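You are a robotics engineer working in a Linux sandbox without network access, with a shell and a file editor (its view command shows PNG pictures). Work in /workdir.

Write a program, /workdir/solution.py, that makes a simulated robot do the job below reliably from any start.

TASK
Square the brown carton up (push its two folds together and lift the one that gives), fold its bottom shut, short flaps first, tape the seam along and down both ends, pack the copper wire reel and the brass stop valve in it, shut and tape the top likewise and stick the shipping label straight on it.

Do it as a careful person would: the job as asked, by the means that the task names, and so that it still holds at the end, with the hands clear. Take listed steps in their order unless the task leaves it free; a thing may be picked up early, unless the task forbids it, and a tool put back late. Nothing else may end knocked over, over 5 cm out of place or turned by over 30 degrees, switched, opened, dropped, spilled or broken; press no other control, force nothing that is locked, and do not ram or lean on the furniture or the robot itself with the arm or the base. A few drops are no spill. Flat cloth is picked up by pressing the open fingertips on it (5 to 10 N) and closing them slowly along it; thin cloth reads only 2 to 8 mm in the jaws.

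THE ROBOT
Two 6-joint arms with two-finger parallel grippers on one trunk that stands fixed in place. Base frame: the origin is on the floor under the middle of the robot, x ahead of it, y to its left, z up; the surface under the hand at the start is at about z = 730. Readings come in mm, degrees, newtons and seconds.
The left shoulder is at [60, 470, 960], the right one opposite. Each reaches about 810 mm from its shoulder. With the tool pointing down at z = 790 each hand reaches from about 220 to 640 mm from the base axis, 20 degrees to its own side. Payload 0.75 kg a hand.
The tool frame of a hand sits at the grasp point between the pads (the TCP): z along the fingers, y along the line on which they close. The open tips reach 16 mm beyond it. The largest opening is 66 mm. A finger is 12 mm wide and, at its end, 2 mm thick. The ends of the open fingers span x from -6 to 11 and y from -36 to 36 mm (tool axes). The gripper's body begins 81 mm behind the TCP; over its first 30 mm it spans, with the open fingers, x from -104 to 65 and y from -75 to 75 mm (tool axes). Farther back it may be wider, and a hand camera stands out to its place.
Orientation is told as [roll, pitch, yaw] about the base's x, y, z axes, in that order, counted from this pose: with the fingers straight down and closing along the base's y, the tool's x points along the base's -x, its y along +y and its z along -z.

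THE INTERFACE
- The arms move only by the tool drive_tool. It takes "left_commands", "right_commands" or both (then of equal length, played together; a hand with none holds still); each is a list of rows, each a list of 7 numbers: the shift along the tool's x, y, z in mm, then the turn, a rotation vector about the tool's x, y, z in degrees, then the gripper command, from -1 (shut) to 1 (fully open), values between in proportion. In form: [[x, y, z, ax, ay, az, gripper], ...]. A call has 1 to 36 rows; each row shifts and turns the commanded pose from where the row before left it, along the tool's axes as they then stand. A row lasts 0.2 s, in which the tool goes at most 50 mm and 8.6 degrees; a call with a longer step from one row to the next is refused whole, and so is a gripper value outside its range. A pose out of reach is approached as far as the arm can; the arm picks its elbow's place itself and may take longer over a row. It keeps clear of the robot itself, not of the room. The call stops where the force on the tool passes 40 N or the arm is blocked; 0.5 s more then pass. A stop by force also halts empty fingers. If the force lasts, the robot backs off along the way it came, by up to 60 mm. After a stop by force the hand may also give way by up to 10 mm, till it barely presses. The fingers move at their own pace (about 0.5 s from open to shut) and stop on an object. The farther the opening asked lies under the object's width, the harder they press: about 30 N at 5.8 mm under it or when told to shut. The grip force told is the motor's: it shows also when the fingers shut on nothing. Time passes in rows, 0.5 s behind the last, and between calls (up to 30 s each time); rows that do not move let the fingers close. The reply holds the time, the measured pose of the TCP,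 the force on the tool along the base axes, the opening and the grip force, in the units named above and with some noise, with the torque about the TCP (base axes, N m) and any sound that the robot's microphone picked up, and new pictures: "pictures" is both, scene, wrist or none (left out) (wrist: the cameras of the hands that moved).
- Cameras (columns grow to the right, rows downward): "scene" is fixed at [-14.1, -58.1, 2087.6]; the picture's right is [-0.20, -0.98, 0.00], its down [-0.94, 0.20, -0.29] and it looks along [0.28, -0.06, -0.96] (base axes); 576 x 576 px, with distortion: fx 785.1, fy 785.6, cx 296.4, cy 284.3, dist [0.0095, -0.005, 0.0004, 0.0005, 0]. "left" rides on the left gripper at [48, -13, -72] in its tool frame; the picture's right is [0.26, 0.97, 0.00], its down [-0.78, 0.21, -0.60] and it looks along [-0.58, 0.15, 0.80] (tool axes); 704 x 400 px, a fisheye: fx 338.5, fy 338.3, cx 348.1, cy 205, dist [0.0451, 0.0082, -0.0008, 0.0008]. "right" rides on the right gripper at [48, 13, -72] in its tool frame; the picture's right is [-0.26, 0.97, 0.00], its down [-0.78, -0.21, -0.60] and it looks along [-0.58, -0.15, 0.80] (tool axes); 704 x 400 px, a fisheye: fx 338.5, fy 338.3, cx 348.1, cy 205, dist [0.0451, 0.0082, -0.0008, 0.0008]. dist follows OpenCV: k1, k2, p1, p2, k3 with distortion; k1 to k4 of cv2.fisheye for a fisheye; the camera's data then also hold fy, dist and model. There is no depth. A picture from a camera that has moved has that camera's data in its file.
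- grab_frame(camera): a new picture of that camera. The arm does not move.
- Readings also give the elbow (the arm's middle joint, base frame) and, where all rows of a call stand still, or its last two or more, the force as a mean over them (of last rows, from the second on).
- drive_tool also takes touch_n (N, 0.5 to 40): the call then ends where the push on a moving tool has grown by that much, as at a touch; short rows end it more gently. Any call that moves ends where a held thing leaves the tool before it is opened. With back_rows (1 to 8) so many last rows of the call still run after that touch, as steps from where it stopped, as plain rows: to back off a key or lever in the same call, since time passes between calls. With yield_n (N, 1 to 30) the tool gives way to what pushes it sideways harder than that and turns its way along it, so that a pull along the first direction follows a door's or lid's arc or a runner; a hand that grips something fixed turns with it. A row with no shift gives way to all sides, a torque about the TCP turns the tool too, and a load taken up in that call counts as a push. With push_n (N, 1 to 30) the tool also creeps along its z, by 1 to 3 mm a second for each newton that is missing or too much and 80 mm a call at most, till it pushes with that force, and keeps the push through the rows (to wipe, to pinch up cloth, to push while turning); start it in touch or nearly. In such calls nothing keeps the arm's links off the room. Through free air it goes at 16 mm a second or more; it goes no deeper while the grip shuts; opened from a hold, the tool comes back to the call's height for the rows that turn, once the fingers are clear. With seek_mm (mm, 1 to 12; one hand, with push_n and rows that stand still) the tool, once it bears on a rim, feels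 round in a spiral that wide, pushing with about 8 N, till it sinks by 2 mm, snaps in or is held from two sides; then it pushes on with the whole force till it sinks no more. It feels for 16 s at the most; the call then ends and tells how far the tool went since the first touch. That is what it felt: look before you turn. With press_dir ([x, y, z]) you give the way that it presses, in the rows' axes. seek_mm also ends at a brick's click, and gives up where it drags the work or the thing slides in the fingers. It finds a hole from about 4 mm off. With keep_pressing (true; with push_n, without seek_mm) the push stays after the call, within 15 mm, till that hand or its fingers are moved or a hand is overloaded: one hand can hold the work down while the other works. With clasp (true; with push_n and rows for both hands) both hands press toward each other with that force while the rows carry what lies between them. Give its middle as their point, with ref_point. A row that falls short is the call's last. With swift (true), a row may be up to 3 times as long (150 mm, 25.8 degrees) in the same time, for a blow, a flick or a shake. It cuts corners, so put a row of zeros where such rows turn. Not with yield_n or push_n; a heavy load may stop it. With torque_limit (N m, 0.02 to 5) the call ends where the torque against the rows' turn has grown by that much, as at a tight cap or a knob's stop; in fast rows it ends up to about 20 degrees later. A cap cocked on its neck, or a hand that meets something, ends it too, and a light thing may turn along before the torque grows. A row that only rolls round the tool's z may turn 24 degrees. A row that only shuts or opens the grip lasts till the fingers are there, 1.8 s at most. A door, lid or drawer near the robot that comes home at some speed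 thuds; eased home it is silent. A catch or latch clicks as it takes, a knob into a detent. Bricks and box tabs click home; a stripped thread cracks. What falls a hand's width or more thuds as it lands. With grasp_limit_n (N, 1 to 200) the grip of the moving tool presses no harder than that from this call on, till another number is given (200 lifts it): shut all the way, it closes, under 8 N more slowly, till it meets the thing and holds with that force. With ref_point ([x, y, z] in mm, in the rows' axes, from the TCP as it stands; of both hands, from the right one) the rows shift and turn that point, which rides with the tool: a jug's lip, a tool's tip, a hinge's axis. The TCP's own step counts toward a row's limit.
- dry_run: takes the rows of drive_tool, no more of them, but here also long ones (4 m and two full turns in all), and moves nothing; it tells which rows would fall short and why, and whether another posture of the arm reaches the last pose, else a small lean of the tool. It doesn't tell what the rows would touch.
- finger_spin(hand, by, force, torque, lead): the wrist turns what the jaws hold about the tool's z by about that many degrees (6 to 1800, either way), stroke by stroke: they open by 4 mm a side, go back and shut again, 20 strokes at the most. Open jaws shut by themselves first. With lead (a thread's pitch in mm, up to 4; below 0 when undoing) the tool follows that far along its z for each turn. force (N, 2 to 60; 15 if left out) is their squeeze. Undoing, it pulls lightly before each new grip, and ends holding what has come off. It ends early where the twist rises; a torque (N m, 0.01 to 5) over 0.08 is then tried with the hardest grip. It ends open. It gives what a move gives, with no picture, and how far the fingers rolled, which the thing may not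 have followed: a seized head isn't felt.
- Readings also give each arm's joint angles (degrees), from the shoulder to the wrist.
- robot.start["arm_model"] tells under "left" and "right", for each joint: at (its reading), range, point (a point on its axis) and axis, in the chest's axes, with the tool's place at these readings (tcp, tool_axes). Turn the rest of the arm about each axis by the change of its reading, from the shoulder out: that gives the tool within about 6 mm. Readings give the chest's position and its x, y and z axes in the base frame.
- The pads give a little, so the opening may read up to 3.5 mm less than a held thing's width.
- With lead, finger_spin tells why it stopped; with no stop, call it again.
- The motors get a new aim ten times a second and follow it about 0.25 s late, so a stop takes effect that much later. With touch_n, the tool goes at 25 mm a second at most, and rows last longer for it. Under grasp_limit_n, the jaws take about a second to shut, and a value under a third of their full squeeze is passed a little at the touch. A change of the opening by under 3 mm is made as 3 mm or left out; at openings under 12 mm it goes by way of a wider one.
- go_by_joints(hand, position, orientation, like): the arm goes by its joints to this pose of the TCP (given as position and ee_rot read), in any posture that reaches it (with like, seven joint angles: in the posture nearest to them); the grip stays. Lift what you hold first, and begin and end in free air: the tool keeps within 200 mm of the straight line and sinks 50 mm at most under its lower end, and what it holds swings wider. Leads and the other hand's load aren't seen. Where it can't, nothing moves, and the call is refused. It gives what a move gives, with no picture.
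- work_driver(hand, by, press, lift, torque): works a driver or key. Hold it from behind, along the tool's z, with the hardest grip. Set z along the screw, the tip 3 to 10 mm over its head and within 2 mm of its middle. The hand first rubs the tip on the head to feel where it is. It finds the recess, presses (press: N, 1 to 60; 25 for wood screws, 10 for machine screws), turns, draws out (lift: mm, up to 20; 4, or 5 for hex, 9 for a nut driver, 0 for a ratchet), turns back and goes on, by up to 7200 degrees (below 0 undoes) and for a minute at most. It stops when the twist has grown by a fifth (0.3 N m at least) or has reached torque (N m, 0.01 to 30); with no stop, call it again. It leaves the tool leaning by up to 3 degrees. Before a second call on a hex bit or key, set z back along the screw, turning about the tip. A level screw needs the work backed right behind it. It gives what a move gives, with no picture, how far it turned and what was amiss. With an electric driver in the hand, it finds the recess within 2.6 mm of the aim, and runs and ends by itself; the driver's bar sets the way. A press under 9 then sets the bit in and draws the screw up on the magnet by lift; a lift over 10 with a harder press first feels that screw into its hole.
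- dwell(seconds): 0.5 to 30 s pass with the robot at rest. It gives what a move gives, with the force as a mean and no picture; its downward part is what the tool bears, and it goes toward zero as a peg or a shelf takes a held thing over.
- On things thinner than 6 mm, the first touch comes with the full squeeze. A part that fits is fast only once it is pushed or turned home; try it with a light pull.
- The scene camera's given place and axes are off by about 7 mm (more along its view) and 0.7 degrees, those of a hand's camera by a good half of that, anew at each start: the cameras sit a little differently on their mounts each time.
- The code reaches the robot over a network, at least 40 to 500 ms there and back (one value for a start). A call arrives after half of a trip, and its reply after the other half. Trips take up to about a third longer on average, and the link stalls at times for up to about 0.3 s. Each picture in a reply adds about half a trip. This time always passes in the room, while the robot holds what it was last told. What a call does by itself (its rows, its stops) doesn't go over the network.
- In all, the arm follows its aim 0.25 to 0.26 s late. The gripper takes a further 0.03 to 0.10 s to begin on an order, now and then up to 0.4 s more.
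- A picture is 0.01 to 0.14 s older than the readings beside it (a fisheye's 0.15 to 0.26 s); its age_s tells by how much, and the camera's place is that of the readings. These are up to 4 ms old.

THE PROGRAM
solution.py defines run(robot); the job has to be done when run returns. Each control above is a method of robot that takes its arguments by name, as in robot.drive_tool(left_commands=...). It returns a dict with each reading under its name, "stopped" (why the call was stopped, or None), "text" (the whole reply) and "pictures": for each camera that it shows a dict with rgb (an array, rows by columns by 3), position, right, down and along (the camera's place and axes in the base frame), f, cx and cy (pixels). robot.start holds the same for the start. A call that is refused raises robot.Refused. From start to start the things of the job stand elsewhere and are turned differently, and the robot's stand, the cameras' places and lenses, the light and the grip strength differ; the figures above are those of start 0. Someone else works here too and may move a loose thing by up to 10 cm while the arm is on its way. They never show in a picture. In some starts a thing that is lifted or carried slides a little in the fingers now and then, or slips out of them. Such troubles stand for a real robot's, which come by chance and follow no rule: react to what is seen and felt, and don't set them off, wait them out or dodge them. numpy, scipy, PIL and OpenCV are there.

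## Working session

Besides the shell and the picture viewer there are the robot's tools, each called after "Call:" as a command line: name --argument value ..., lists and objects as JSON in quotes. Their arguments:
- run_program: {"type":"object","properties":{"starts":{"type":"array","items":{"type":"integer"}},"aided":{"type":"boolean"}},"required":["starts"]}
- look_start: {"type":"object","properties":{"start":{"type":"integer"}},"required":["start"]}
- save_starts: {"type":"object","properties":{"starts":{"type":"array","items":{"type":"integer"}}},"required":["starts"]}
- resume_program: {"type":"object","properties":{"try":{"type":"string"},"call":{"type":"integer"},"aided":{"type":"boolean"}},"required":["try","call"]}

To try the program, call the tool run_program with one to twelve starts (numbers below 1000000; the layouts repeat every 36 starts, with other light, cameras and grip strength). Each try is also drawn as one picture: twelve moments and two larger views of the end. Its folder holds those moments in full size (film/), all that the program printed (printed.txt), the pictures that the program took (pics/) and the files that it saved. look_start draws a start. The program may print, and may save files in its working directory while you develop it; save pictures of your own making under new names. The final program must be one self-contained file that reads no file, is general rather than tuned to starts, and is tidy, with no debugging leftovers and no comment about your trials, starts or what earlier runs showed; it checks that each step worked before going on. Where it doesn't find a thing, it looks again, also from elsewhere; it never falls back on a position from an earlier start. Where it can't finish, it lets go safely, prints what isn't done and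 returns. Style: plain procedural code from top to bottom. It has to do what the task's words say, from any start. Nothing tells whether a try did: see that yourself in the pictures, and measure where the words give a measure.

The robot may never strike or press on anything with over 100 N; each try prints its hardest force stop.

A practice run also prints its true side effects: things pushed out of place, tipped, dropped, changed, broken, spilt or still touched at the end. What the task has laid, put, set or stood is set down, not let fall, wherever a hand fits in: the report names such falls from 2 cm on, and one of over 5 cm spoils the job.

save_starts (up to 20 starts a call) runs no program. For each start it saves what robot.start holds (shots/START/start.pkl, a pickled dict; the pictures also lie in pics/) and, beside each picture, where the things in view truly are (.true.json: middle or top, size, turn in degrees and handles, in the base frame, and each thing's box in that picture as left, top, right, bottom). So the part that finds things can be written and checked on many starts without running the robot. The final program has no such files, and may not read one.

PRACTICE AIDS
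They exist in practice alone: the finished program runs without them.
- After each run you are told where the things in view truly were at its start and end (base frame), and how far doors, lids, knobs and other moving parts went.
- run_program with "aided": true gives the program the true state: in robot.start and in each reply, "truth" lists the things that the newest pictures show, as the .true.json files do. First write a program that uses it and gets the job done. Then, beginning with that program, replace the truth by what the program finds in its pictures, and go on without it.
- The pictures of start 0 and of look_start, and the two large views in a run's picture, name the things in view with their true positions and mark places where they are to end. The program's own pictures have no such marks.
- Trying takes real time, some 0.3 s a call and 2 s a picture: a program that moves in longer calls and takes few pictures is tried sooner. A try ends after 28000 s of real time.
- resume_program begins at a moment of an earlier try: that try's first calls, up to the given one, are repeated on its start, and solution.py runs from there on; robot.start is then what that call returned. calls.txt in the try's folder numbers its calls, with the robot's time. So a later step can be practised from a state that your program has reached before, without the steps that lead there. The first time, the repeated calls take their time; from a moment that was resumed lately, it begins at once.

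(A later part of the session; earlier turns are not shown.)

```bash
cd /workdir && ls && wc -l src/*.py && cat src/f_job.py
```

```text
cam.py
cases.py
col.py
dv.py
e10.py
e11.py
e11b.py
e12.py
e13.py
e14.py
e15.py
e16.py
e17.py
e18.py
e19.py
e2.py
e20.py
e21.py
e22.py
e23.py
e24.py
e25.py
e26.py
e27.py
e28.py
e29.py
e3.py
e30.py
e31.py
e32.py
e33.py
e34.py
e35.py
e36.py
e37.py
e38.py
e39.py
e4.py
e5.py
e6.py
e7.py
e8.py
e9.py
ed.py
explore1.py
fake.py
fake2.py
fliplib.py
gunlib.py
kfit.py
kin.py
last.sh
lay.py
lib0.py
lib1.py
lib2.py
mk.py
mk.sh
mk2.sh
mont.py
off.py
pics
runs
sag.py
sag2.py
sfm.py
shots
sm.py
solution.py
src
src_084
start0
stiff.py
survey_opt.py
survey_opt2.py
t.py
t1.py
t10.py
t11.py
t12.py
t13.py
t14.py
t15.py
t16.py
t17.py
t18.py
t19.py
t2.py
t20.py
t21.py
t22.py
t23.py
t24.py
t25.py
t26.py
t27.py
t28.py
t29.py
t3.py
t30.py
t31.py
t32.py
t33.py
t4.py
t5.py
t6.py
t7.py
t8.py
t9.py
tl.py
truths.py
v
x1.py
x10.py
x2.py
x3.py
x4.py
x5.py
x6.py
x7.py
x8.py
x9.py
  435 src/a_base.py
  186 src/b_camera.py
  177 src/c_find.py
  491 src/d_plan.py
  111 src/dev.py
  177 src/e_look.py
  484 src/f_job.py
 2061 total


# ---------------------------------------------------------------- the job

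def survey():
    ROOM["unknown"] = [solid((600, 0, TABLE + 60), (900, 3000, 120))]
    views = look_around()
    if not calibrate(views):
        views += look_around(8)
        if not calibrate(views):
            raise Trouble("the pictures do not tell where the hands truly are")
    for hand in HANDS:
        anchor(hand)
    learn_colours(views)
    for name in SHAPES:
        find(name, views)
    gun = THINGS["gun"]
    ROOM["unknown"] = [solid(own(gun, [0, -400, 30]), (900, 600, 60), rot(Z, gun[3]))]


def slide(flat, goal):
    """Slides the flat carton to the goal; where the left hand cannot reach it, the right one brings it half way."""
    def room_for(option):
        for hand, way in drag_way(flat, *option).items():
            yield from margins(hand, way, 0, obstacles("table", "flat carton"))

    options = [(goal, {LEFT: (x, y), RIGHT: (x + 270, y)}) for y in (0, -35, -90) for x in (-50, -90)]
    halfway = flat + np.r_[own(goal, 75 * X) - own(flat, 75 * X), 0] / 2
    ways = drag_way(flat, *choose(options + [(halfway, {RIGHT: (75, 0)})], room_for, "to slide the carton", 6))
    for hand in ways:
        set_jaws(hand, 0, 0)
    if LEFT not in ways:
        travel(left=ASIDE)
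    approach(**ways)
    if has_moved("flat carton", photograph(*HANDS, "scene")):
        return
    go(**{hand: way[1:3] for hand, way in ways.items()}, step=8, still=1)
    felt = {hand: (actual(hand)[2] - TABLE - 10) * Z for hand in ways}
    go(**{hand: [moved(pose, felt[hand]) for pose in way[3:-1]] for hand, way in ways.items()}, step=8)
    go(**{hand: way[-1] for hand, way in ways.items()})
    note("flat carton", goal)


def feel_table(flat):
    """Rests the fingers on the table beside the folds, and corrects each arm's height by that."""
    go(*beside_folds(flat, 14, 20), step=15)
    go(*pressed(beside_folds(flat, -3, 20), 4, 4), step=4, still=2)
    errors = STATE["errors"].copy()
    misses = [TABLE - actual(hand, [8, 0, 16])[2] for hand in HANDS]
    if np.abs(misses).max() > 9:
        raise Trouble("the fingers did not come down on the table")
    errors[[8, 26, 38]] += [*misses, np.mean(misses)]
    adopt(errors)


def span():
    return norm(actual(LEFT, FOLD_EDGE) - actual(RIGHT, FOLD_EDGE))


def make_room():
    for name in GOODS:
        if THINGS[name][1] < NEAREST_Y:
            pass_on(name)
    stand, goal = standing_place(work_place(UPSIDE_DOWN)), None
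    STATE["stand"] = stand
    for _ in range(5):
        flat = find("flat carton", look_at(own(THINGS["flat carton"], 75 * X)))
        if min(squaring_margins(flat, stand, obstacles("table", "flat carton"))) > 10:
            return
        goal = squaring_place(flat, stand) if goal is None else goal
        if norm((goal - flat) * [1, 1, 0, 3]) < 8:
            return
        slide(flat, goal)
    raise Trouble("the carton would not slide to where there is room")


def square_up():
    flat, stand = THINGS["flat carton"], STATE["stand"]
    way = opening_way(flat, stand)
    for hand in HANDS:
        set_jaws(hand, 40, 0)
    approach(*unzip([beside_folds(flat, 70, 20)] + way))
    if has_moved("flat carton", photograph(*HANDS, "scene")):
        raise Trouble("the carton has been moved")
    feel_table(flat)
    go(*pressed(beside_folds(flat, -1, -6), 2.5, 1), step=2)
    go(*pressed(way[0], 3, 1), still=2, lead=False)
    if span() < 364:
        raise Trouble("a hand has slipped over its fold")
    go(*unzip([pressed(pair, force, 0) for pair, force in zip(way[1:4], (3, 2, 0))]), step=4, still=2, lead=False)
    if abs(span() - 342) > 16:
        raise Trouble("the carton did not open")
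    del ROOM["flat carton"]
    go(*unzip(way[4:]), step=10, turn=4, still=2)
    turning, lowering, leaving = standing_way(stand)
    go(*unzip(turning), step=12)
    call("dwell", seconds=8)
    if abs(span() - 160) > 15:
        raise Trouble("the carton has slipped from between the hands")
    go(*unzip(lowering), step=8, still=1)
    go(*unzip(leaving), step=8)
    note_carton(place=stand, waist=UPSIDE_DOWN, shear=10, flaps=np.zeros(4), lying=False, taped=False)
    look_at_carton()


def fold_end_flaps():
    for side in (1, 0):
        for tries_left in (3, 2, 1, 0):
            if CARTON["flaps"][side] > 79:
                break
            if not tries_left:
                raise Trouble("a short flap does not stay down")
            hinge, inward = side_of(CARTON["place"], CARTON["waist"], side, CARTON["shear"])
            way = choose([short_flap_way(hinge, inward, turn) for turn in (1 - 2 * (side == 0), 1 - 2 * side)],
                         lambda way: margins(RIGHT, way, 66, obstacles("table", "carton")), "to fold a short flap", 10)
            travel(ASIDE, entry(RIGHT, way))
            go(right=way[1:-2], step=6, turn=4, still=1)
            set_jaws(RIGHT, 27)
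            call("dwell", seconds=3.5)
            set_jaws(RIGHT, 66)
            go(right=way[-2:], step=12)
            CARTON["flaps"][side] = 87
            look_at_carton(side)


def carry(way):
    coming, lifting, carrying, leaving = way
    set_jaws(LEFT, 0, 0)
    set_jaws(RIGHT, 50, 0)
    approach(*unzip(sum(way, [])))
    go(*unzip(coming[1:]), step=10)
    go(*unzip(lifting), step=4)
    go(*unzip(carrying), step=15, turn=6)
    go(*unzip(leaving), step=5)


def shift_carton():
    """Brings the carton to where there is room to work on it, unless it is there."""
    waist = CARTON["waist"]
    for _ in range(3):
        if min(work_margins(CARTON["place"], waist)) > 14:
            return
        work = work_place(waist)
        if norm((CARTON["place"] - work) * [1, 1, 0, 3]) < 12:
            return
        carry(shifting_way(CARTON["place"], work, waist))
        note_carton(place=work)
        look_at_carton()
    raise Trouble("the carton does not stay where there is room")


def fold_side_flaps():
    """Both hands shut the long flaps; then the left one reaches over the seam and holds them both."""
    place, waist = CARTON["place"], CARTON["waist"]
    ways = unzip(long_flaps_way(place, waist, CARTON["shear"], CARTON["flaps"][2:]))
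    for hand in HANDS:
        set_jaws(hand, 0, 0)
    approach(*ways)
    go(*[way[1:-1] for way in ways], step=6, still=3)
    if max(actual(hand)[2] for hand in HANDS) > TABLE + waist + 66:
        raise Trouble("a long flap does not shut")
    go(left=holding_way(place, waist)["ahead"], step=6)
    go(right=ways[1][-1], step=12)
    note_carton(shear=0, flaps=np.full(4, 90.0))
    if not measure_carton(look_at(own(place, (waist + 50) * Z), hands=[RIGHT]) + photograph(LEFT)):
        raise Trouble("the carton is not shut")


def fold_flaps():
    fold_end_flaps()
    shift_carton()


def hover_over(name, hand, way_for):
    """Brings a hand to the second point of its way to a thing, once its camera finds the thing where the way leads."""
    for _ in range(4):
        approach(**{hand: way_for(THINGS[name])})
        if not has_moved(name, photograph(hand)):
            way = way_for(THINGS[name])
            approach(**{hand: way})
            go(**{hand: way[1]}, step=12, still=1)
            if not has_moved(name, photograph(hand)):
                return way
            go(**{hand: way[0]})
    raise Trouble(f"the {name} is not where it was")


def take_gun():
    def way_for(gun):
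        way = best_lifting_way(gun, GUN_GRIP)
        return [moved(way[0], 90 * Z), moved(way[0], 35 * Z)] + way

    set_jaws(RIGHT, 66, 0)
    way = hover_over("gun", RIGHT, way_for)
    set_jaws(RIGHT, 43, 0)
    go(right=[moved(way[2], 25 * Z), way[2]], step=6, still=1)
    set_jaws(RIGHT, 0, 4)
    if not 12 < opening(RIGHT) < 28:
        set_jaws(RIGHT, 43)
        raise Trouble("the gun's handle is not in the jaws")
    del ROOM["gun"]
    STATE.setdefault("gun's place", THINGS["gun"])
    STATE["grip"] = GUN_GRIP
    photograph(RIGHT)
    ARM[RIGHT].update(held="gun", load=(2, 8 * Z), carried=carried_gun(GUN_GRIP))
    go(right=way[3:-2], step=12, turn=4)
    ARM[RIGHT].update(load=(4.3, GUN_GRIP[0] + GUN_GRIP[1] @ [20, -8, 26]))
    go(right=way[-2:], step=15, turn=4)


def put_gun_back():
    way = best_lifting_way(STATE["gun's place"], STATE["grip"])[::-1]
    approach(right=way)
    go(right=[way[1], moved(way[2], 2 * Z)], step=12, turn=4)
    ARM[RIGHT].update(load=(2, 8 * Z))
    go(right=way[3:], step=12, turn=4)
    ARM[RIGHT].update(EMPTY)
    note("gun", STATE["gun's place"])
    set_jaws(RIGHT, 43, 4)
    go(right=moved(way[-1], 90 * Z))


def press_on_wall(stage):
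    """Rolls the hand farther and farther, till the roller presses hard enough; gives the strip's way with that roll."""
    def twist():
        return STATE["reply"]["right_ft_torque"] @ aimed(RIGHT)[1][:, 2]

    free, width, lever = twist(), opening(RIGHT), -(aimed(RIGHT)[1] @ ARM[RIGHT]["point"])[2] / 1000
    for pry in range(0, 28, 3):
        strip = strip_way(CARTON["place"], CARTON["waist"], STATE["grip"], pry)
        go(right=strip[stage], step=4, turn=3, still=2)
        if abs(twist() - free) > 4.8 * lever:
            break
        if opening(RIGHT) < width + (pry - 12) / 5:
            raise Trouble("the carton gives way to the roller")
    return strip


def lay_strip():
    grip = STATE["grip"]
    strip, holding = strip_way(CARTON["place"], CARTON["waist"], grip), holding_way(CARTON["place"], CARTON["waist"])
    ARM[RIGHT]["point"] = grip[0] + grip[1] @ ROLLER
    approach(right=whole(strip))
    photograph(*HANDS, "scene")
    go(left=(*aimed(LEFT), -13 * Z))
    go(right=strip["coming"][1:], step=10, still=2)
    strip = press_on_wall("starting")
    go(right=strip["rising"], step=4, turn=3)
    go(left=(*aimed(LEFT), -6 * Z))
    STATE["sounds"] = ""
    go(right=strip["first"], step=4, turn=3)
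    if "rip" not in STATE["sounds"]:
        raise Trouble("the tape does not pay out")
    CARTON["taped"] = True
    go(left=holding["yielding"], step=15)
    go(right=strip["second"], step=6, turn=3)
    go(left=holding["behind"], step=12)
    go(right=strip["rounding"], step=3.5, turn=3, still=2)
    strip = press_on_wall("bearing")
    go(right=strip["falling"], step=3.5, turn=3)
    STATE["sounds"] = ""
    for waypoint in strip["cutting"]:
        if "snap" not in STATE["sounds"]:
            go(right=waypoint, step=4, turn=3, still=1)
    go(right=strip["leaving"], step=8)
    go(left=holding["leaving"], step=20)


def tape_seam():
    """A strip that leaves a gap, or ends short, gets a second one over it."""
    for tail in (43, 29):
        fold_side_flaps()
        take_gun()
        lay_strip()
        put_gun_back()
        if tape_shown(look_at_carton() + look_at_ends(), tail):
            return
    raise Trouble("the tape is not all along the seam and down both ends")


def turn_over():
    goal = packing_place(CARTON["place"])
    if not CARTON["lying"]:
        carry(tipping_way(CARTON["place"], goal))
        note_carton(place=shifted(goal, -6 * X), lying=True)
        look_at_carton()
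    carry(righting_way(CARTON["place"], goal))
    note_carton(place=goal, waist=UPRIGHT, shear=0, flaps=np.zeros(4), lying=False, taped=False)
    look_at_carton()


def spread_flaps():
    ways = unzip(spread_way(CARTON["place"]))
    for hand in HANDS:
        set_jaws(hand, 0, 0)
    approach(*ways)
    go(*[way[1:-3] for way in ways], step=6, still=10)
    go(*[way[-3:] for way in ways], step=10)
    CARTON["flaps"][2:] = -30
    look_at_carton(2, 3)
    if CARTON["flaps"][2:].max() > -15:
        raise Trouble("a long flap does not stay open")


def pick(name, hand):
    """Lifts the reel or the valve by its top rim; gives the hand's turn and lean."""
    grasp = []

    def way_for(place):
        grasp[:] = best_grasp(hand, place, LEANS[hand], obstacles("table", name))[0] or ()
        if not grasp:
            raise Trouble(f"the {hand} hand cannot get at the {name}")
        return grasp_way(place, *grasp)

    set_jaws(hand, 66, 0)
    way = hover_over(name, hand, way_for)
    go(**{hand: way[2]}, step=8, still=1)
    set_jaws(hand, 0, 4)
    if abs(opening(hand) - GOODS[name]) > 6:
        set_jaws(hand, 66)
        raise Trouble(f"the {name} is not in the jaws")
    del ROOM[name]
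    STATE["way back"] = way
    ARM[hand].update(held=name, carried=[shell(-36, 36, -36, 36, 10, 48)], load=GOODS_LOAD)
    go(**{hand: way[1::-1]}, step=12)
    return grasp


def set_down(hand, way):
    approach(**{hand: way})
    go(**{hand: way[1:-1]}, step=15)
    go(**{hand: way[-1]}, step=4, still=2)
    ARM[hand].update(EMPTY)
    set_jaws(hand, min(opening(hand) + 16, 66), 4)
    go(**{hand: way[-2::-1]}, step=15)


def pass_on(name):
    """The left hand brings a thing to where the right one can take it, if there is such a place."""
    grasp = best_grasp(LEFT, THINGS[name], LEANS[LEFT], obstacles("table", name))[0]
    if grasp is None or relay_place(name, grasp[1]) is None:
        return
    travel(right=ASIDE)
    _, lean = pick(name, LEFT)
    foot = relay_place(name, lean)
    if foot is None:
        raise Trouble(f"there is no room to set the {name} down")
    set_down(LEFT, grasp_way(foot, *best_grasp(LEFT, foot, [lean], obstacles("table"))[0]))
    note(name, np.r_[foot[:3], THINGS[name][3]])


def pack():
    inside = look_inside()
    for name in sorted(set(GOODS) - set(inside), key=lambda name: norm(THINGS[name][:3] - SHOULDER[RIGHT][0])):
        if name not in ROOM:
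            find(name, look_around())
        if best_grasp(RIGHT, THINGS[name], LEANS[RIGHT], obstacles("table", name))[1] < 10:
            pass_on(name)
        travel(left=ASIDE)
        set_down(RIGHT, packing_way(name, inside, *pick(name, RIGHT)))
        inside = look_inside()
        if name not in inside:
            raise Trouble(f"the {name} is not in the carton")
    look_at_carton()


def peel_label():
    shift_carton()
    set_jaws(LEFT, 66, 0)
    travel(right=ASIDE)
    way = hover_over("label", LEFT, peeling_way)
    set_jaws(LEFT, 26, 0)
    go(left=way[2:5], step=4, still=1)
    set_jaws(LEFT, 0, 4)
    go(left=way[5:], step=6)
    pinched = np.r_[actual(LEFT), THINGS["label"][3] + 90]
    for hands in [], [RIGHT]:
        found, score = search(look_at(own(pinched, 40 * X), hands=hands), HANGING_LABEL, pinched, (8, 8), 10)
        if score > 0.42:
            STATE["label's hold"] = (found - pinched)[:3] @ heading(pinched[3] + 90), found[3] - pinched[3]
            ARM[LEFT].update(held="label", carried=[shell(-36, 40, -40, 0, 16, 114)])
            return
    raise Trouble("the label is not in the jaws")


def stick_label():
    laying, dabbing = label_way(CARTON["place"], *STATE["label's hold"]), dabbing_way(CARTON["place"])
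    held = ARM[LEFT]["held"]
    if held:
        approach(left=laying)
        go(left=laying[1:-3], step=4)
        ARM[LEFT].update(EMPTY)
    set_jaws(RIGHT, 0, 0)
    approach(right=dabbing)
    go(right=dabbing[1:12], step=8)
    if held:
        set_jaws(LEFT, 10, 0)
        go(left=laying[-3], still=2)
        go(left=laying[-2:], step=5)
    go(right=dabbing[12:], step=8)
    views = look_at_carton()
    middle = shifted(CARTON["place"], [0, LABEL_Y, UPRIGHT + 52.5 - 75]) - [0, 0, 0, 90]
    place, score = search(views, (SHAPES["label"][0][:2], []), middle, (24, 24), 16)
    STATE["label"] = place - middle, score
    if score < 0.5 or abs(place[3] - middle[3]) > 5:
        raise Trouble("the label does not lie flat and straight on the top")


def erect():
    make_room()
    square_up()


# ---------------------------------------------------------------- when something goes wrong

def draw_back(hand):
    """Takes a hand away from what it may be touching."""
    p, axes = aimed(hand)
    away = [30 * Z] * 2 if ARM[hand]["held"] else [25 * unit(Z - axes[:, 2]), 40 * Z]
    with suppress(Trouble):
        go(**{hand: [(p, axes), (p + away[0], axes), (p + sum(away), axes)]}, step=8)


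def let_go():
    """Puts back what the hands hold, but for the label, and takes them out of the way."""
    for hand in HANDS:
        name = ARM[hand]["held"]
        if name in ("gun", *GOODS) and opening(hand) < 8:
            note(name, THINGS[name] if name == "gun" else np.r_[actual(hand)[:2], THINGS[name][2:]])
            ARM[hand].update(EMPTY)
        draw_back(hand)
    for hand in HANDS:
        name = ARM[hand]["held"]
        if name == "gun":
            put_gun_back()
        elif name in GOODS:
            set_down(hand, STATE["way back"])
            note(name, THINGS[name])
        if name != "label":
            set_jaws(hand, 66, 0)
    travel(ASIDE, ASIDE)


def take_stock():
    """Looks for everything anew."""
    if "carton" in ROOM:
        look_at_carton(*[side for side in range(4) if not CARTON["taped"] and (side > 1 or CARTON["flaps"][side] < 79)])
    views = look_around()
    for name in set(SHAPES) & set(ROOM):
        spot(name, views)


def accomplish(step):
    """Tells whether a step has worked, in one of a few attempts."""
    for attempt in range(4):
        try:
            if attempt:
                let_go()
            if attempt and step is not survey:
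                take_stock()
            step()
            return True
        except (Trouble, STATE["robot"].Refused) as trouble:
            print(f"Trouble: {trouble}.")
    with suppress(Trouble, STATE["robot"].Refused):
        let_go()
    return False


STEPS = [("find the things", survey), ("square the carton up", erect),
         ("fold the bottom's short flaps", fold_flaps), ("shut and tape the bottom", tape_seam), ("turn the carton over", turn_over),
         ("open the top wide", spread_flaps), ("pack the reel and the valve", pack), ("fold the top's short flaps", fold_flaps),
         ("shut and tape the top", tape_seam), ("take the label", peel_label), ("stick the label on", stick_label)]


def run(robot):
    wake(robot)
    for done, (_, step) in enumerate(STEPS):
        if not accomplish(step):
            print("Not done: " + "; ".join(words for words, _ in STEPS[done:]) + ".")
            return
    with suppress(Trouble):
        travel(ASIDE, ASIDE)
    print("The carton is packed, taped and labelled.")
```

```bash
cd /workdir && cat src/d_plan.py
```

```text
# ---------------------------------------------------------------- the things
# The standing carton has its own axes: x along its seam, from the middle of its foot. Its sides, each with a flap,
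# are numbered: 0 the far end, 1 the near end, 2 the left side, 3 the right side.

THINGS = {}  # the place of each thing
GOODS = {"reel": 53, "valve": 31}  # what is to be packed, and the width of its top rim
PACKED = {"reel": 22, "valve": -29}  # where they go along the seam: out of the end flaps' swing
GOODS_LOAD = 2, 30 * Z  # their weight, and where it hangs on the tool
BODIES = {"flat carton": [((75, 0, 7), (374, 254, 14))], "reel": [((0, 0, 19), (50, 50, 38))],
          "valve": [((0, 0, 14), (72, 28, 28)), ((0, 0, 35), (30, 30, 12))],
          "gun": [((-89, -17, 29), (130, 22, 34)), ((36, 8, 29), (100, 100, 58)), ((118, -38, 28), (72, 52, 56))],
          "label": [((0, 26, 37), (120, 118, 75)), ((0, 0, 73), (76, 114, 6))]}
UPSIDE_DOWN, UPRIGHT = 126.5, 52.5  # how high the middle of the walls stands
LABEL_Y = 31  # the label goes this far left of the seam
FIRM_X = 285  # from here on there is surely table
NEAREST_Y = 62  # a thing that lies farther right is in the way of the standing carton


def own(place, points):
    """Points that are given in a thing's own axes, in the base frame."""
    return place[:3] + np.array(points, float) @ rot(Z, place[3]).T


def body_points(name):
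    return [shell(*np.column_stack([np.subtract(middle, np.divide(size, 2)), np.add(middle, np.divide(size, 2))]).ravel())
            for middle, size in BODIES[name]]


def body(name, place):
    return [solid(own(place, middle), size, rot(Z, place[3])) for middle, size in BODIES[name]]


def note(name, place):
    THINGS[name], ROOM[name] = place, body(name, place)


def side_of(place, waist, side, shear=0):
    """The middle of a flap's hinge, and the way from there into the carton."""
    s = 1 - 2 * (side % 2)
    middle, inward = (112 * s * X, -s * heading(shear)) if side < 2 else (77 * s * heading(90 + shear), -s * Y)
    return own(place, middle + (waist + (46.5 if side < 2 else 50.5)) * Z), rot(Z, place[3]) @ inward


# ---------------------------------------------------------------- the ways of the hands

FOLD_EDGE = np.array([-3, 0, 16.0])  # the edge of the fingertips that bears on a fold
OFF_MIDDLE = 16  # the folds are held this much toward the bottom flaps
OPENING = [  # shear, squeeze, slope of the diagonal, height, lean of each hand, share of the way to where it is to stand
    (2, 15, 0, 0, 65, 65, 0), (10, 15, 4, 12, 65, 65, 0), (20, 14, 9, 28, 65, 65, 0), (40, 11, 16, 50, 60, 65, 0),
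    (60, 8, 24, 68, 60, 65, 0), (75, 6, 15, 100, 42, 52, 0), (85, 6, 0, 150, 28, 40, 0.3), (105, 6, 0, 185, 22, 42, 0.7),
    (135, 6, 0, 215, 20, 44, 1), (135, 12, 0, 230, 20, 44, 1), (135, 12, 0, 245, 15, 15, 1)]
GUN_GRIP = np.array([-36, 17, 34.0]), DOWN  # the gun's pose in the tool's axes
ROLLER = np.array([141, -50.5, 28])
LEANS = {LEFT: (0, -10, -20, 10, 20, -30), RIGHT: (0, -10, -20, -30)}  # for the reel and the valve
TAIL = {UPSIDE_DOWN: 48, UPRIGHT: 44}  # how far down the end walls the tape goes; the top's must not meet the bottom's


def whole(stages):
    return sum(stages.values(), [])


def unzip(pairs):
    return [pair[0] for pair in pairs], [pair[1] for pair in pairs]


def at_folds(middle, along, up, shear, squeeze, leans, wide=0, dip=0):
    """Both hands on the two folds that are pushed together."""
    span = np.sqrt(220**2 + 150**2 + 2 * 220 * 150 * cos(shear)) + shear / 30 + wide
    turns = [frame(s * cos(lean) * along - sin(lean) * up, -s * sin(lean) * along - cos(lean) * up)
             for s, lean in zip((1, -1), leans)]
    turns[0] = rot(np.cross(Z, turns[0][:, 2]), dip) @ turns[0]
    return [(middle - s * along * span / 2 - axes @ FOLD_EDGE - off * along, axes, s * squeeze * along)
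            for s, axes, off in zip((1, -1), turns, (20 * sin(dip), 0))]


def beside_folds(flat, height, wide):
    return at_folds(own(flat, [75, -OFF_MIDDLE, 4.6 + height]), heading(flat[3]), Z, 2, 0, (65, 65), wide)


def pressed(pair, *forces):
    """A pair of waypoints at which the hands also press down."""
    return [(p, axes, push - force * Z) for (p, axes, push), force in zip(pair, forces)]


def opening_way(flat, stand):
    """From the first push on the folds to the carton hanging over the place where it is to stand, open and overbent."""
    start, way = own(flat, [75, -OFF_MIDDLE, 4]), []
    for shear, squeeze, slope, height, *leans, share in OPENING:
        along = heading(flat[3] + share * (-90 - flat[3]))
        way.append(at_folds(start + share * (stand[:3] - start) * [1, 1, 0] + height * Z, cos(slope) * along + sin(slope) * Z,
                            cos(slope) * Z - sin(slope) * along, shear, squeeze, leans))
    return way


def standing_way(place):
    """Turns the open carton bottom up, sets it down and lets it spring back."""
    over, along = place[:3] + 253 * Z, heading(place[3] - 141)
    up, seat = np.cross(Z, along), place[:3] + (UPSIDE_DOWN + OFF_MIDDLE) * Z
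    return ([at_folds(over, -Y, rot(Y, roll) @ Z, 135, 12, (15 - roll / 9,) * 2) for roll in (45, 90)],
            [at_folds(seat + height * Z, along, up, 135, 10, (-8, 8), 0, dip) for height, dip in ((50, 0), (15, 9), (1, 9))],
            [at_folds(seat + height * Z, along, up, shear, 0, (-8, 8), 0, dip)
             for shear, height, dip in ((135, 1, 9), (105, 1, 9), (88, 10, 15), (85, 90, 20))])


def drag_way(flat, goal, points):
    """Upright fingers that press on points of the flat carton and slide it to the goal."""
    places = np.linspace(flat, goal, 5)
    rows = [(flat, 90, 0), (flat, 20, 0), (flat, 10, 3), *[(place, 10, 10) for place in places], (goal, 10, 0), (goal, 90, 0)]
    turns = {hand: rot(np.cross(Z, SHOULDER[hand][0] - flat[:3]), 7) @ DOWN for hand in points}
    return {hand: [(own(place, [*point, height]) - turns[hand] @ TIP, turns[hand], -press * Z) for place, height, press in rows]
            for hand, point in points.items()}


def inner_finger(hinge, inward, tip, slope, turn, push):
    """The hand across a wall, pointing out of the carton, with the tip of its inner finger at a point."""
    axes = frame(-cos(slope) * inward - sin(slope) * Z, turn * np.cross(Z, inward))
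    tip = hinge + tip[0] * inward + tip[1] * Z - 33 * (sin(slope) * inward - cos(slope) * Z)
    return tip - axes @ TIP, axes, -push * Z


def short_flap_way(hinge, inward, turn):
    """Folds an end flap in with the back of the inner finger; then the jaws straddle the wall and overbend it."""
    way = []
    for angle, reach, slope, off, push in ((0, 58, 50, 32, 0), (0, 58, 55, 8, 0), (0, 58, 55, 0, 3), (15, 58, 55, 0, 5),
                                           (30, 58, 55, 0, 6), (50, 58, 65, 0, 6), (70, 52, 75, 0, 7), (90, 48, 80, 0, 8)):
        along, out = np.array([sin(angle), cos(angle)]), np.array([-cos(angle), sin(angle)])
        flank = np.array([cos(slope - 20), sin(slope - 20)])
        tip = reach * along if angle + slope > 110 else 76 * along - (76 - reach) * flank + off * flank[::-1] * [-1, 1]
        way.append(inner_finger(hinge, inward, tip + 2 * out + 2 * np.array([-sin(slope), cos(slope)]), slope, turn, push))
    return way + [inner_finger(hinge, inward, tip, slope, turn, push)
                  for tip, slope, push in (((45.5, -28), 80, 8), ((52, 30), 75, 0), ((60, 100), 70, 0))]


def long_flaps_way(place, waist, shear, angles):
    """Both hands fold the side flaps in, from the angles at which they stand; in the last row they let go."""
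    way = []
    for share, off, push in ((0, 35, 0), (0, 6, 0), (0.15, 0, 2), (0.35, 0, 4), (0.55, 0, 5), (0.75, 0, 7), (1, 0, 8), (1, 0, 11),
                             (1, 70, 0)):
        way.append([])
        for side, first, x in zip((2, 3), np.minimum(angles, 45), (-60, -46)):
            hinge, inward = side_of(place, waist, side, shear)
            angle = first + share * (90 - first)
            out = sin(angle) * Z - cos(angle) * inward
            tip = hinge + x * heading(place[3]) + 58 * (cos(angle) * Z + sin(angle) * inward) + (2 + off) * out
            way[-1].append((*stick(tip, azimuth(inward), 30 + min(angle, 0) / 2), -push * out))
    return way


def spread_way(place):
    """Both hands bend the side flaps of the top outward."""
    way = []
    for angle, off, push in ((0, 40, 0), (0, 6, 0), (10, 0, 2), (25, 0, 3), (40, 0, 4), (55, 0, 4), (40, 0, 0), (25, 0, 0),
                             (20, 40, 0)):
        way.append([])
        for side in (2, 3):
            hinge, inward = side_of(place, UPRIGHT, side)
            rim = hinge + 76 * (cos(angle) * Z - sin(angle) * inward) + 2 * (sin(angle) * Z + cos(angle) * inward)
            flank, up = cos(35) * inward - sin(35) * Z, cos(35) * Z + sin(35) * inward
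            tip = rim + 18 * flank + off * up + 6 * (sin(55) * inward + cos(55) * Z)
            way[-1].append((*stick(tip, azimuth(inward), 55), -push * up))
    return way


def gun_lifting_way(gun, grip, shift):
    """From the gun lying flat to the gun on edge in the air. Its nose bears on the table till it is on edge;
    first it slides there by a shift of its place."""
    way = []
    for roll, pitch, lift, share in ((0, 0, 0, 0), (5, 5, 0, 0.1), (15, 8, 0, 1), (35, 17, 0, 1), (55, 25, 0, 1), (75, 33, 0, 1),
                                     (90, 38, 0, 1), (90, 38, 20, 1), (90, 38, 130, 1)):
        axes, foot = rot(Z, gun[3] + share * shift[3]) @ rot(Y, pitch) @ rot(X, roll), ROLLER * [1, 1, 0]
        origin = own(gun, foot) + share * shift[:3] + (lift + 11 * np.sqrt(1 - min(axes[2, 2]**2, 1))) * Z - axes @ foot
        way.append((origin - axes @ grip[1].T @ grip[0], axes @ grip[1].T))
    return way


def strip_way(place, waist, grip, pry=22):
    """The stages of laying a strip from the far end to the near one. To press the roller on a wall the hand rolls
    by pry against the handle, for the jaws bear the more twist the farther they are pried open."""
    top, onward, low = own(place, (waist + 52.5) * Z), -heading(place[3]), -TAIL[waist]
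    stages = dict(  # the roller along the seam and over the top, the gun's lean, the push along the seam and down, the roll
        coming=[(-165, 30, 15, 0, 0, 0), (-150, low, 15, 0, 0, 0), (-135, low, 12, 0, 0, 0)],
        starting=[(-126.5, low, 12, 5, 0, -pry)],
        rising=[(-126.5, -10, 12, 5, 0, -pry - 3), (-127, -8, 12, 1, 0, 0), (-128, 2, 14, 1, 0, 0), (-125, 12, 17, 0, 0, 0),
                (-116, 18, 20, 0, 0, 0), (-106, 18, 25, 0, 0, 0)],
        first=[(-102, 12.5, 27, 0, 5, 0), (-60, 12.5, 35, 0, 6, 0), (-30, 12.5, 40, 0, 6, 0)],
        second=[(40, 12.5, 45, 0, 7, 0), (100, 12.5, 45, 0, 7, 0)],
        rounding=[(116, 12.5, 48, 0, 7, 0), (125, 12.5, 57, 0, 0, 0), (134, 5, 58, 0, 0, 0), (137, -12, 58, 0, 0, 0)],
        bearing=[(128, -12, 58, -5, 0, pry)],
        falling=[(128, low + 4, 58, -5, 0, pry + 3)],
        cutting=[(128, low + 4, lean, -5, 0, pry + 3) for lean in (48, 43, 38, 32)],
        leaving=[(128, low, 44, 0, 0, 0), (158, low, 44, 0, 0, 0), (160, 50, 35, 0, 0, 0)])

    def waypoint(along, height, lean, push, press, roll):
        axes = frame(np.cross(Z, onward), -cos(lean) * Z - sin(lean) * onward) @ grip[1].T
        return (top + along * onward + height * Z - axes @ (grip[0] + grip[1] @ ROLLER), rot(np.cross(Z, onward), roll) @ axes,
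                push * onward - press * Z)

    return {name: [waypoint(*row) for row in stage] for name, stage in stages.items()}


def holding_way(place, waist):
    """The stages of the left hand, which holds the flaps shut ahead of the roller and the carton still behind it."""
    stages = dict(ahead=[(-60, 12, 11, 5), (-60, -11, 11, 5), (-60, -11, 5, 9)],
                  yielding=[(-60, -11, 13, 0), (-60, 60, 30, 0), (-20, 90, 30, 0)],
                  behind=[(30, 60, 30, 0), (30, 0, 20, 0), (30, 0, 5, 3), (30, 0, 5, 13)], leaving=[(30, 0, 15, 0), (30, 130, 85, 0)])
    return {name: [(*stick(own(place, [x, y, waist + 52.5 + z]), place[3] - 90, 30), -press * Z) for x, y, z, press in stage]
            for name, stage in stages.items()}


def clasp(pivot, yaw, turned, squeeze=0, off=0):
    """Both hands on the side walls: the left one is a pivot, the open right one turns the top toward the robot."""
    across, pair = heading(yaw + 90), []
    for s, angle, slope in ((1, 180, 15), (-1, 90 + turned, turned / 6)):
        down = rot(across, -angle) @ Z
        axes = frame(sin(slope) * down - s * cos(slope) * across, down)
        bearing = [2.5 - 5.5 * min(slope / 5, 1), 0, 16]
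        pair.append((pivot + s * (79 + off) * across - axes @ bearing, axes, -s * squeeze * across))
    return pair


def carrying_way(start, end, turn):
    """Takes the carton at one pivot, turns it by 0 or 90 degrees and sets it down; start and end are the pivot's places."""
    def at(pivot, height, *state):
        return clasp(pivot[:3] + height * Z, pivot[3], *state)

    first = 90 - turn
    carrying = ([at(end, TABLE + 205 - end[2], turned, 9) for turned in range(0, 91, 15)] if turn else
                [at(pivot, 20, 90, 9) for pivot in np.linspace(start, end, 4)])
    return ([at(start, 25, first, 0, 40), at(start, 0, first, 0, 8)],
            [at(start, height, first, 9) for height in (0, 0, 20)], carrying + [at(end, 15, 90, 9)],
            [at(end, -2, 90, 9), at(end, -2, 90), at(end, 0, 90, 0, 10), at(end, 20, 90, 0, 40)])


def shifted(place, point):
    return np.r_[own(place, point), place[3]]


def shifting_way(place, work, waist):
    return carrying_way(shifted(place, (waist + 40) * Z), shifted(work, (waist + 40) * Z), 0)


def tipping_way(place, work):
    """From bottom up to lying on the near end, a little short of the work place."""
    return carrying_way(shifted(place, (UPSIDE_DOWN + 18) * Z), shifted(work, [-30, 0, 114]), 90)


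def righting_way(place, work):
    """From lying on the near end to upright at the work place."""
    return carrying_way(shifted(place, [41, 0, 164]), shifted(work, [-50, 0, UPRIGHT + 41]), 90)


def grasp_way(foot, turn, lean, heights=(85, 20, 0)):
    """The hand comes down on the top rim of the reel or the valve, which stands at foot."""
    axes = rot(Z, turn) @ rot(Y, lean) @ DOWN
    return [(foot[:3] + (30.5 + height) * Z - axes @ TIP, axes) for height in heights]


def pinch(tip, toward):
    """The left hand on the end of the label, which runs toward an azimuth; the hand itself stands askew to it."""
    axes = stick(tip, toward, 22, 90)[1]
    axes = axes @ rot(Y, -18)
    return tip - axes @ TIP, axes


def peeling_way(label):
    """The left hand comes to the overhanging end of the label, and draws the label off the feeder."""
    return [pinch(own(label, [0, y - 57, z + 75]), label[3] + 90)
            for y, z in ((-35, 110), (-25, 55), (-15, 8), (-5, 2), (15, -4), (0, 0), (-25, 6), (-60, 20), (-100, 45), (-100, 120))]


def label_way(place, aside=0, askew=0):
    """The left hand lowers the label, far end first, and in the last three rows draws back from under it.
    The label may sit aside and askew in the jaws."""
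    return [pinch(own(place, [x, LABEL_Y - aside, UPRIGHT + 52.5 + z]), place[3] - askew)
            for x, z in ((-22, 110), (-22, 66), (-22, 56), (-29, 42), (-36, 26), (-40, 12), (-41, 6), (-41, 13), (-64, 15), (-68, 70))]


def dabbing_way(place):
    """The right hand presses the label on spot by spot; on the third spot it waits for the left one to let go."""
    spots = [(x, 0) for x in (46, 19, -8, -21, -34, -48, 5, 32, 57)] + [(x, y) for y in (28, -28) for x in range(-48, 58, 21)]
    rows = [(46, 0, 70, 0)] + [(x, y, z, press) for x, y in spots for z, press in ((12, 0), (0, 5), (0, 5), (12, 0))]
    return [(*stick(own(place, [x, LABEL_Y + y, UPRIGHT + 55.5 + z]), place[3] + 90, 55), -press * Z) for x, y, z, press in rows]


# ---------------------------------------------------------------- choosing places

AMPLE = 25


def follow(hand, way):
    """Joint angles along a way, in the posture that stays farthest from the limits, and how far that is in mm."""
    first, runs = inverse(hand, way[0]), []
    for q in () if first is None else (first, flipped(first)):
        run = [q]
        for pose in way[1:]:
            run.append(inverse(hand, pose, run[-1]))
            if run[-1] is None:
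                return None, -1
        steady = 100 - np.abs(np.diff(run, axis=0, prepend=[q])).max()
        runs.append((run, 4 * min(np.min(run - LOWEST), np.min(HIGHEST - run), np.abs(run)[:, 4].min(), steady, 15)))
    return max(runs, key=lambda pair: pair[1], default=(None, -1))


def margins(hand, way, width, solids, carried=()):
    """How much room an arm has along a way: to the limits of its joints, of its reach, and to the solids."""
    yield 604 - max(norm(pose[0] - 200 * pose[1][:, 2] - SHOULDER[hand][0]) for pose in way)
    run, slack = follow(hand, way)
    yield slack
    for q in run or ():
        yield gap(*outline(hand, q, width, list(carried)), solids)


def pair_margins(pairs, widths, solids):
    for hand, way, width in zip(HANDS, unzip(pairs), widths):
        yield from margins(hand, way, width, solids)


def roomiest(options, room_for, ample):
    """The first option that leaves ample room, or else the one that leaves the most; and how much that is."""
    most, chosen = 0, None
    for option in options:
        least = ample
        for margin in room_for(option):
            least = min(least, margin)
            if least <= most:
                break
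        if least > most:
            most, chosen = least, option
        if most >= ample:
            break
    return chosen, most


def choose(options, room_for, purpose, ample=AMPLE):
    chosen, _ = roomiest(options, room_for, ample)
    if chosen is None:
        raise Trouble(f"there is no room {purpose}")
    return chosen


def entry(hand, way):
    """The joint angles from which a hand can follow a way."""
    run, slack = follow(hand, way)
    if slack <= 0:
        raise Trouble(f"a place is out of the {hand} hand's reach")
    return run[0]


def approach(left=None, right=None):
    """Brings the hands to where their ways begin."""
    travel(*[way and entry(hand, way) for hand, way in zip(HANDS, (left, right))])


def by_nearness(places, near, weights=(1, 1, 0, 4)):
    return places[np.argsort(norm((places - near) * weights), kind="stable")]


def carried_gun(grip):
    return [part @ grip[1].T + grip[0] for part in body_points("gun")]


def best_lifting_way(gun, grip):
    def room_for(way):
        yield from margins(RIGHT, way, 20, obstacles("table", "gun", "unknown"))
        yield from (margin + 15 for margin in margins(RIGHT, way[2:], 20, obstacles("table", "gun"), carried_gun(grip)))

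    shifts = by_nearness(grid(np.arange(-100, 30, 25), np.arange(0, 250, 30), [0], np.arange(0, -41, -10)), np.zeros(4))
    return choose([gun_lifting_way(gun, grip, shift) for shift in shifts], room_for, "to lift the gun")


def end_flap_margins(place, waist, solids):
    for side in (0, 1):
        yield max(min(margins(RIGHT, short_flap_way(*side_of(place, waist, side), turn), 66, solids)) for turn in (1, -1))


def work_margins(place, waist):
    """The room for all that is done to the carton at a place, with that side up."""
    solids = obstacles("table", "beam", "flat carton", "carton")
    yield from (place[0] - FIRM_X - 90, gap(own(place, shell(-114, 114, -79, 79, 0, 100)), 0, solids) + 5)
    yield from margins(LEFT, whole(holding_way(place, waist)), 0, solids)
    yield from margins(RIGHT, whole(strip_way(place, waist, GUN_GRIP)), 20, solids, carried_gun(GUN_GRIP))
    yield from pair_margins(long_flaps_way(place, waist, 0, (0, 0)), (0, 0), solids)
    if waist == UPSIDE_DOWN:
        yield from pair_margins(sum(tipping_way(place, place), []), (0, 50), solids)
    else:
        yield from margins(LEFT, label_way(place), 10, solids)
        yield from (margin + 6 for margin in margins(LEFT, label_way(place), 10, ROOM["beam"]))


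def work_place(waist):
    places = grid(np.arange(FIRM_X + 115, 470, 15), np.arange(-200, -30, 15), [TABLE], [-5, 0, 5, 10])
    return choose(by_nearness(places, [415, -110, TABLE, 0]), lambda place: work_margins(place, waist), "for the carton")


def standing_place(work):
    """Where the carton is first stood up and has its end flaps folded."""
    solids = obstacles("table", "flat carton", "carton")

    def room_for(place):
        yield gap(own(place, shell(-150, 150, -85, 85, 0, 100)), 0, solids) + 5
        yield from pair_margins(sum(standing_way(place), []), (40, 40), solids)
        place = place + [0, 0, 0, 6]
        yield from end_flap_margins(place, UPSIDE_DOWN, solids)
        yield from pair_margins(sum(shifting_way(place, work, UPSIDE_DOWN), []), (0, 50), solids)

    places = grid(np.arange(FIRM_X + 95, 450, 15), np.arange(-230, -30, 15), [TABLE], [15, 20, 25, 30])
    return choose(by_nearness(places, [400, -120, TABLE, 25]), room_for, "to stand the carton up", 18)


def packing_place(start):
    """Where the carton is to stand once it is turned over."""
    solids = obstacles("table", "beam", "carton")

    def room_for(place):
        yield gap(own(place, shell(-145, 114, -79, 79, 0, 100)), 0, solids) + 5
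        yield from pair_margins(spread_way(place), (0, 0), solids)
        for way in righting_way(shifted(place, -6 * X), place), tipping_way(start, place):
            yield from (margin + 8 for margin in pair_margins(sum(way, []), (0, 50), solids))
        yield from end_flap_margins(place, UPRIGHT, solids)
        yield from work_margins(place, UPRIGHT)

    places = grid(np.arange(FIRM_X + 115, 450, 15), np.arange(-160, -60, 10), [TABLE], [0, 5])
    return choose(by_nearness(places, [FIRM_X + 115, -142, TABLE, 5]), room_for, "to pack the carton", 16)


def best_grasp(hand, foot, leans, solids):
    """The turn and the lean with which a hand best comes down on a thing at foot, and the room that it has."""
    def room_for(option):
        way = grasp_way(foot, *option)
        q = inverse(hand, way[-1])
        yield -1 if q is None else 500 * (0.985 - strain(hand, q, GOODS_LOAD))
        yield from margins(hand, way, 66, solids)

    bearing = azimuth(foot[:3] - SHOULDER[hand][0])
    options = [(bearing + s * turn, lean) for lean in leans for turn in range(0, 170, 24) for s in (1, -1)[:1 + (turn > 0)]]
    return roomiest(options, room_for, 15)


def packing_way(name, inside, turn, lean):
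    """Into the carton, beside what is inside, for a thing that was taken with this turn and lean. The valve goes crosswise."""
    def way_for(goal, new_turn, new_lean):
        return grasp_way(goal[:3] + 25 * sin(new_lean - lean) * heading(new_turn), new_turn, new_lean, (205, 60, 25, 0))

    def room_for(option):
        both = {**inside, name: option[0]}
        if len(both) == 2:
            yield 1 + max(gap(both["reel"][:3] + 20 * Z, 27, body("valve", both["valve"])), -0.5)
        yield from margins(RIGHT, way_for(*option), min(GOODS[name] + 16, 66), obstacles("table"))

    place = CARTON["place"]
    crosswise = turn + place[3] + 90 - THINGS[name][3] if name == "valve" else place[3]
    options = [(shifted(place, [s * PACKED[name], y, 6]) + [0, 0, 0, 90 + off], crosswise + half + off, new_lean)
               for s in (1, -1)[:1 + len(inside)] for new_lean in sorted((0, -10, -20), key=lambda angle: abs(angle - lean))
               for off in (0, 15, -15, 30, -30, *[60, -60, 90] * (name == "reel")) for half in (0, 180)
               for y in (0, 8, -8, 16, -16, 24, -24)]
    return way_for(*choose(options, room_for, f"to pack the {name}", 7))


def relay_place(name, lean):
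    """Where the left hand, with this lean, can set a thing down for the right one to take it; None if nowhere."""
    solids = obstacles("table", name)

    def room_for(foot):
        yield gap(foot[:3] + 20 * Z, 38, solids)
        yield best_grasp(RIGHT, foot, LEANS[RIGHT], solids)[1]
        yield best_grasp(LEFT, foot, [lean], solids)[1]

    feet = grid(np.arange(FIRM_X + 30, 430, 15), np.arange(NEAREST_Y + 5 - 24 * ("carton" in ROOM), 145, 12), [TABLE], [0])
    return roomiest(by_nearness(feet, feet[0] + [0, 14, 0, 0]), room_for, 13)[0]


def squaring_margins(flat, stand, solids):
    yield from own(flat, [[-120, -OFF_MIDDLE, 0], [270, -OFF_MIDDLE, 0]])[:, 0] - FIRM_X
    yield from pair_margins([beside_folds(flat, 60, 20), beside_folds(flat, 0, 20)] + opening_way(flat, stand), (40, 40), solids)


def squaring_place(flat, stand):
    """The nearest place to square the flat carton up, to which it can be slid without meeting anything."""
    solids, points = obstacles("table", "flat carton"), shell(-112, 262, -127, 127, 7, 7)
    now = min(gap(own(flat, points), 0, solids), 10)

    def room_for(goal):
        yield AMPLE * (own(goal, points)[:, 1].max() <= max(own(flat, points)[:, 1].max(), THINGS["label"][1]))
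        for place in np.linspace(goal, flat, 5)[:-1]:
            yield 15 + gap(own(place, points), 0, solids) - now
        yield from squaring_margins(goal, stand, solids)

    places = grid(np.arange(310, 470, 10), np.arange(-220, 30, 10), [TABLE], np.arange(-115, -60, 5))
    return choose(by_nearness(places, flat, (1, 1, 0, 3)), room_for, "to square the carton", 15)
```

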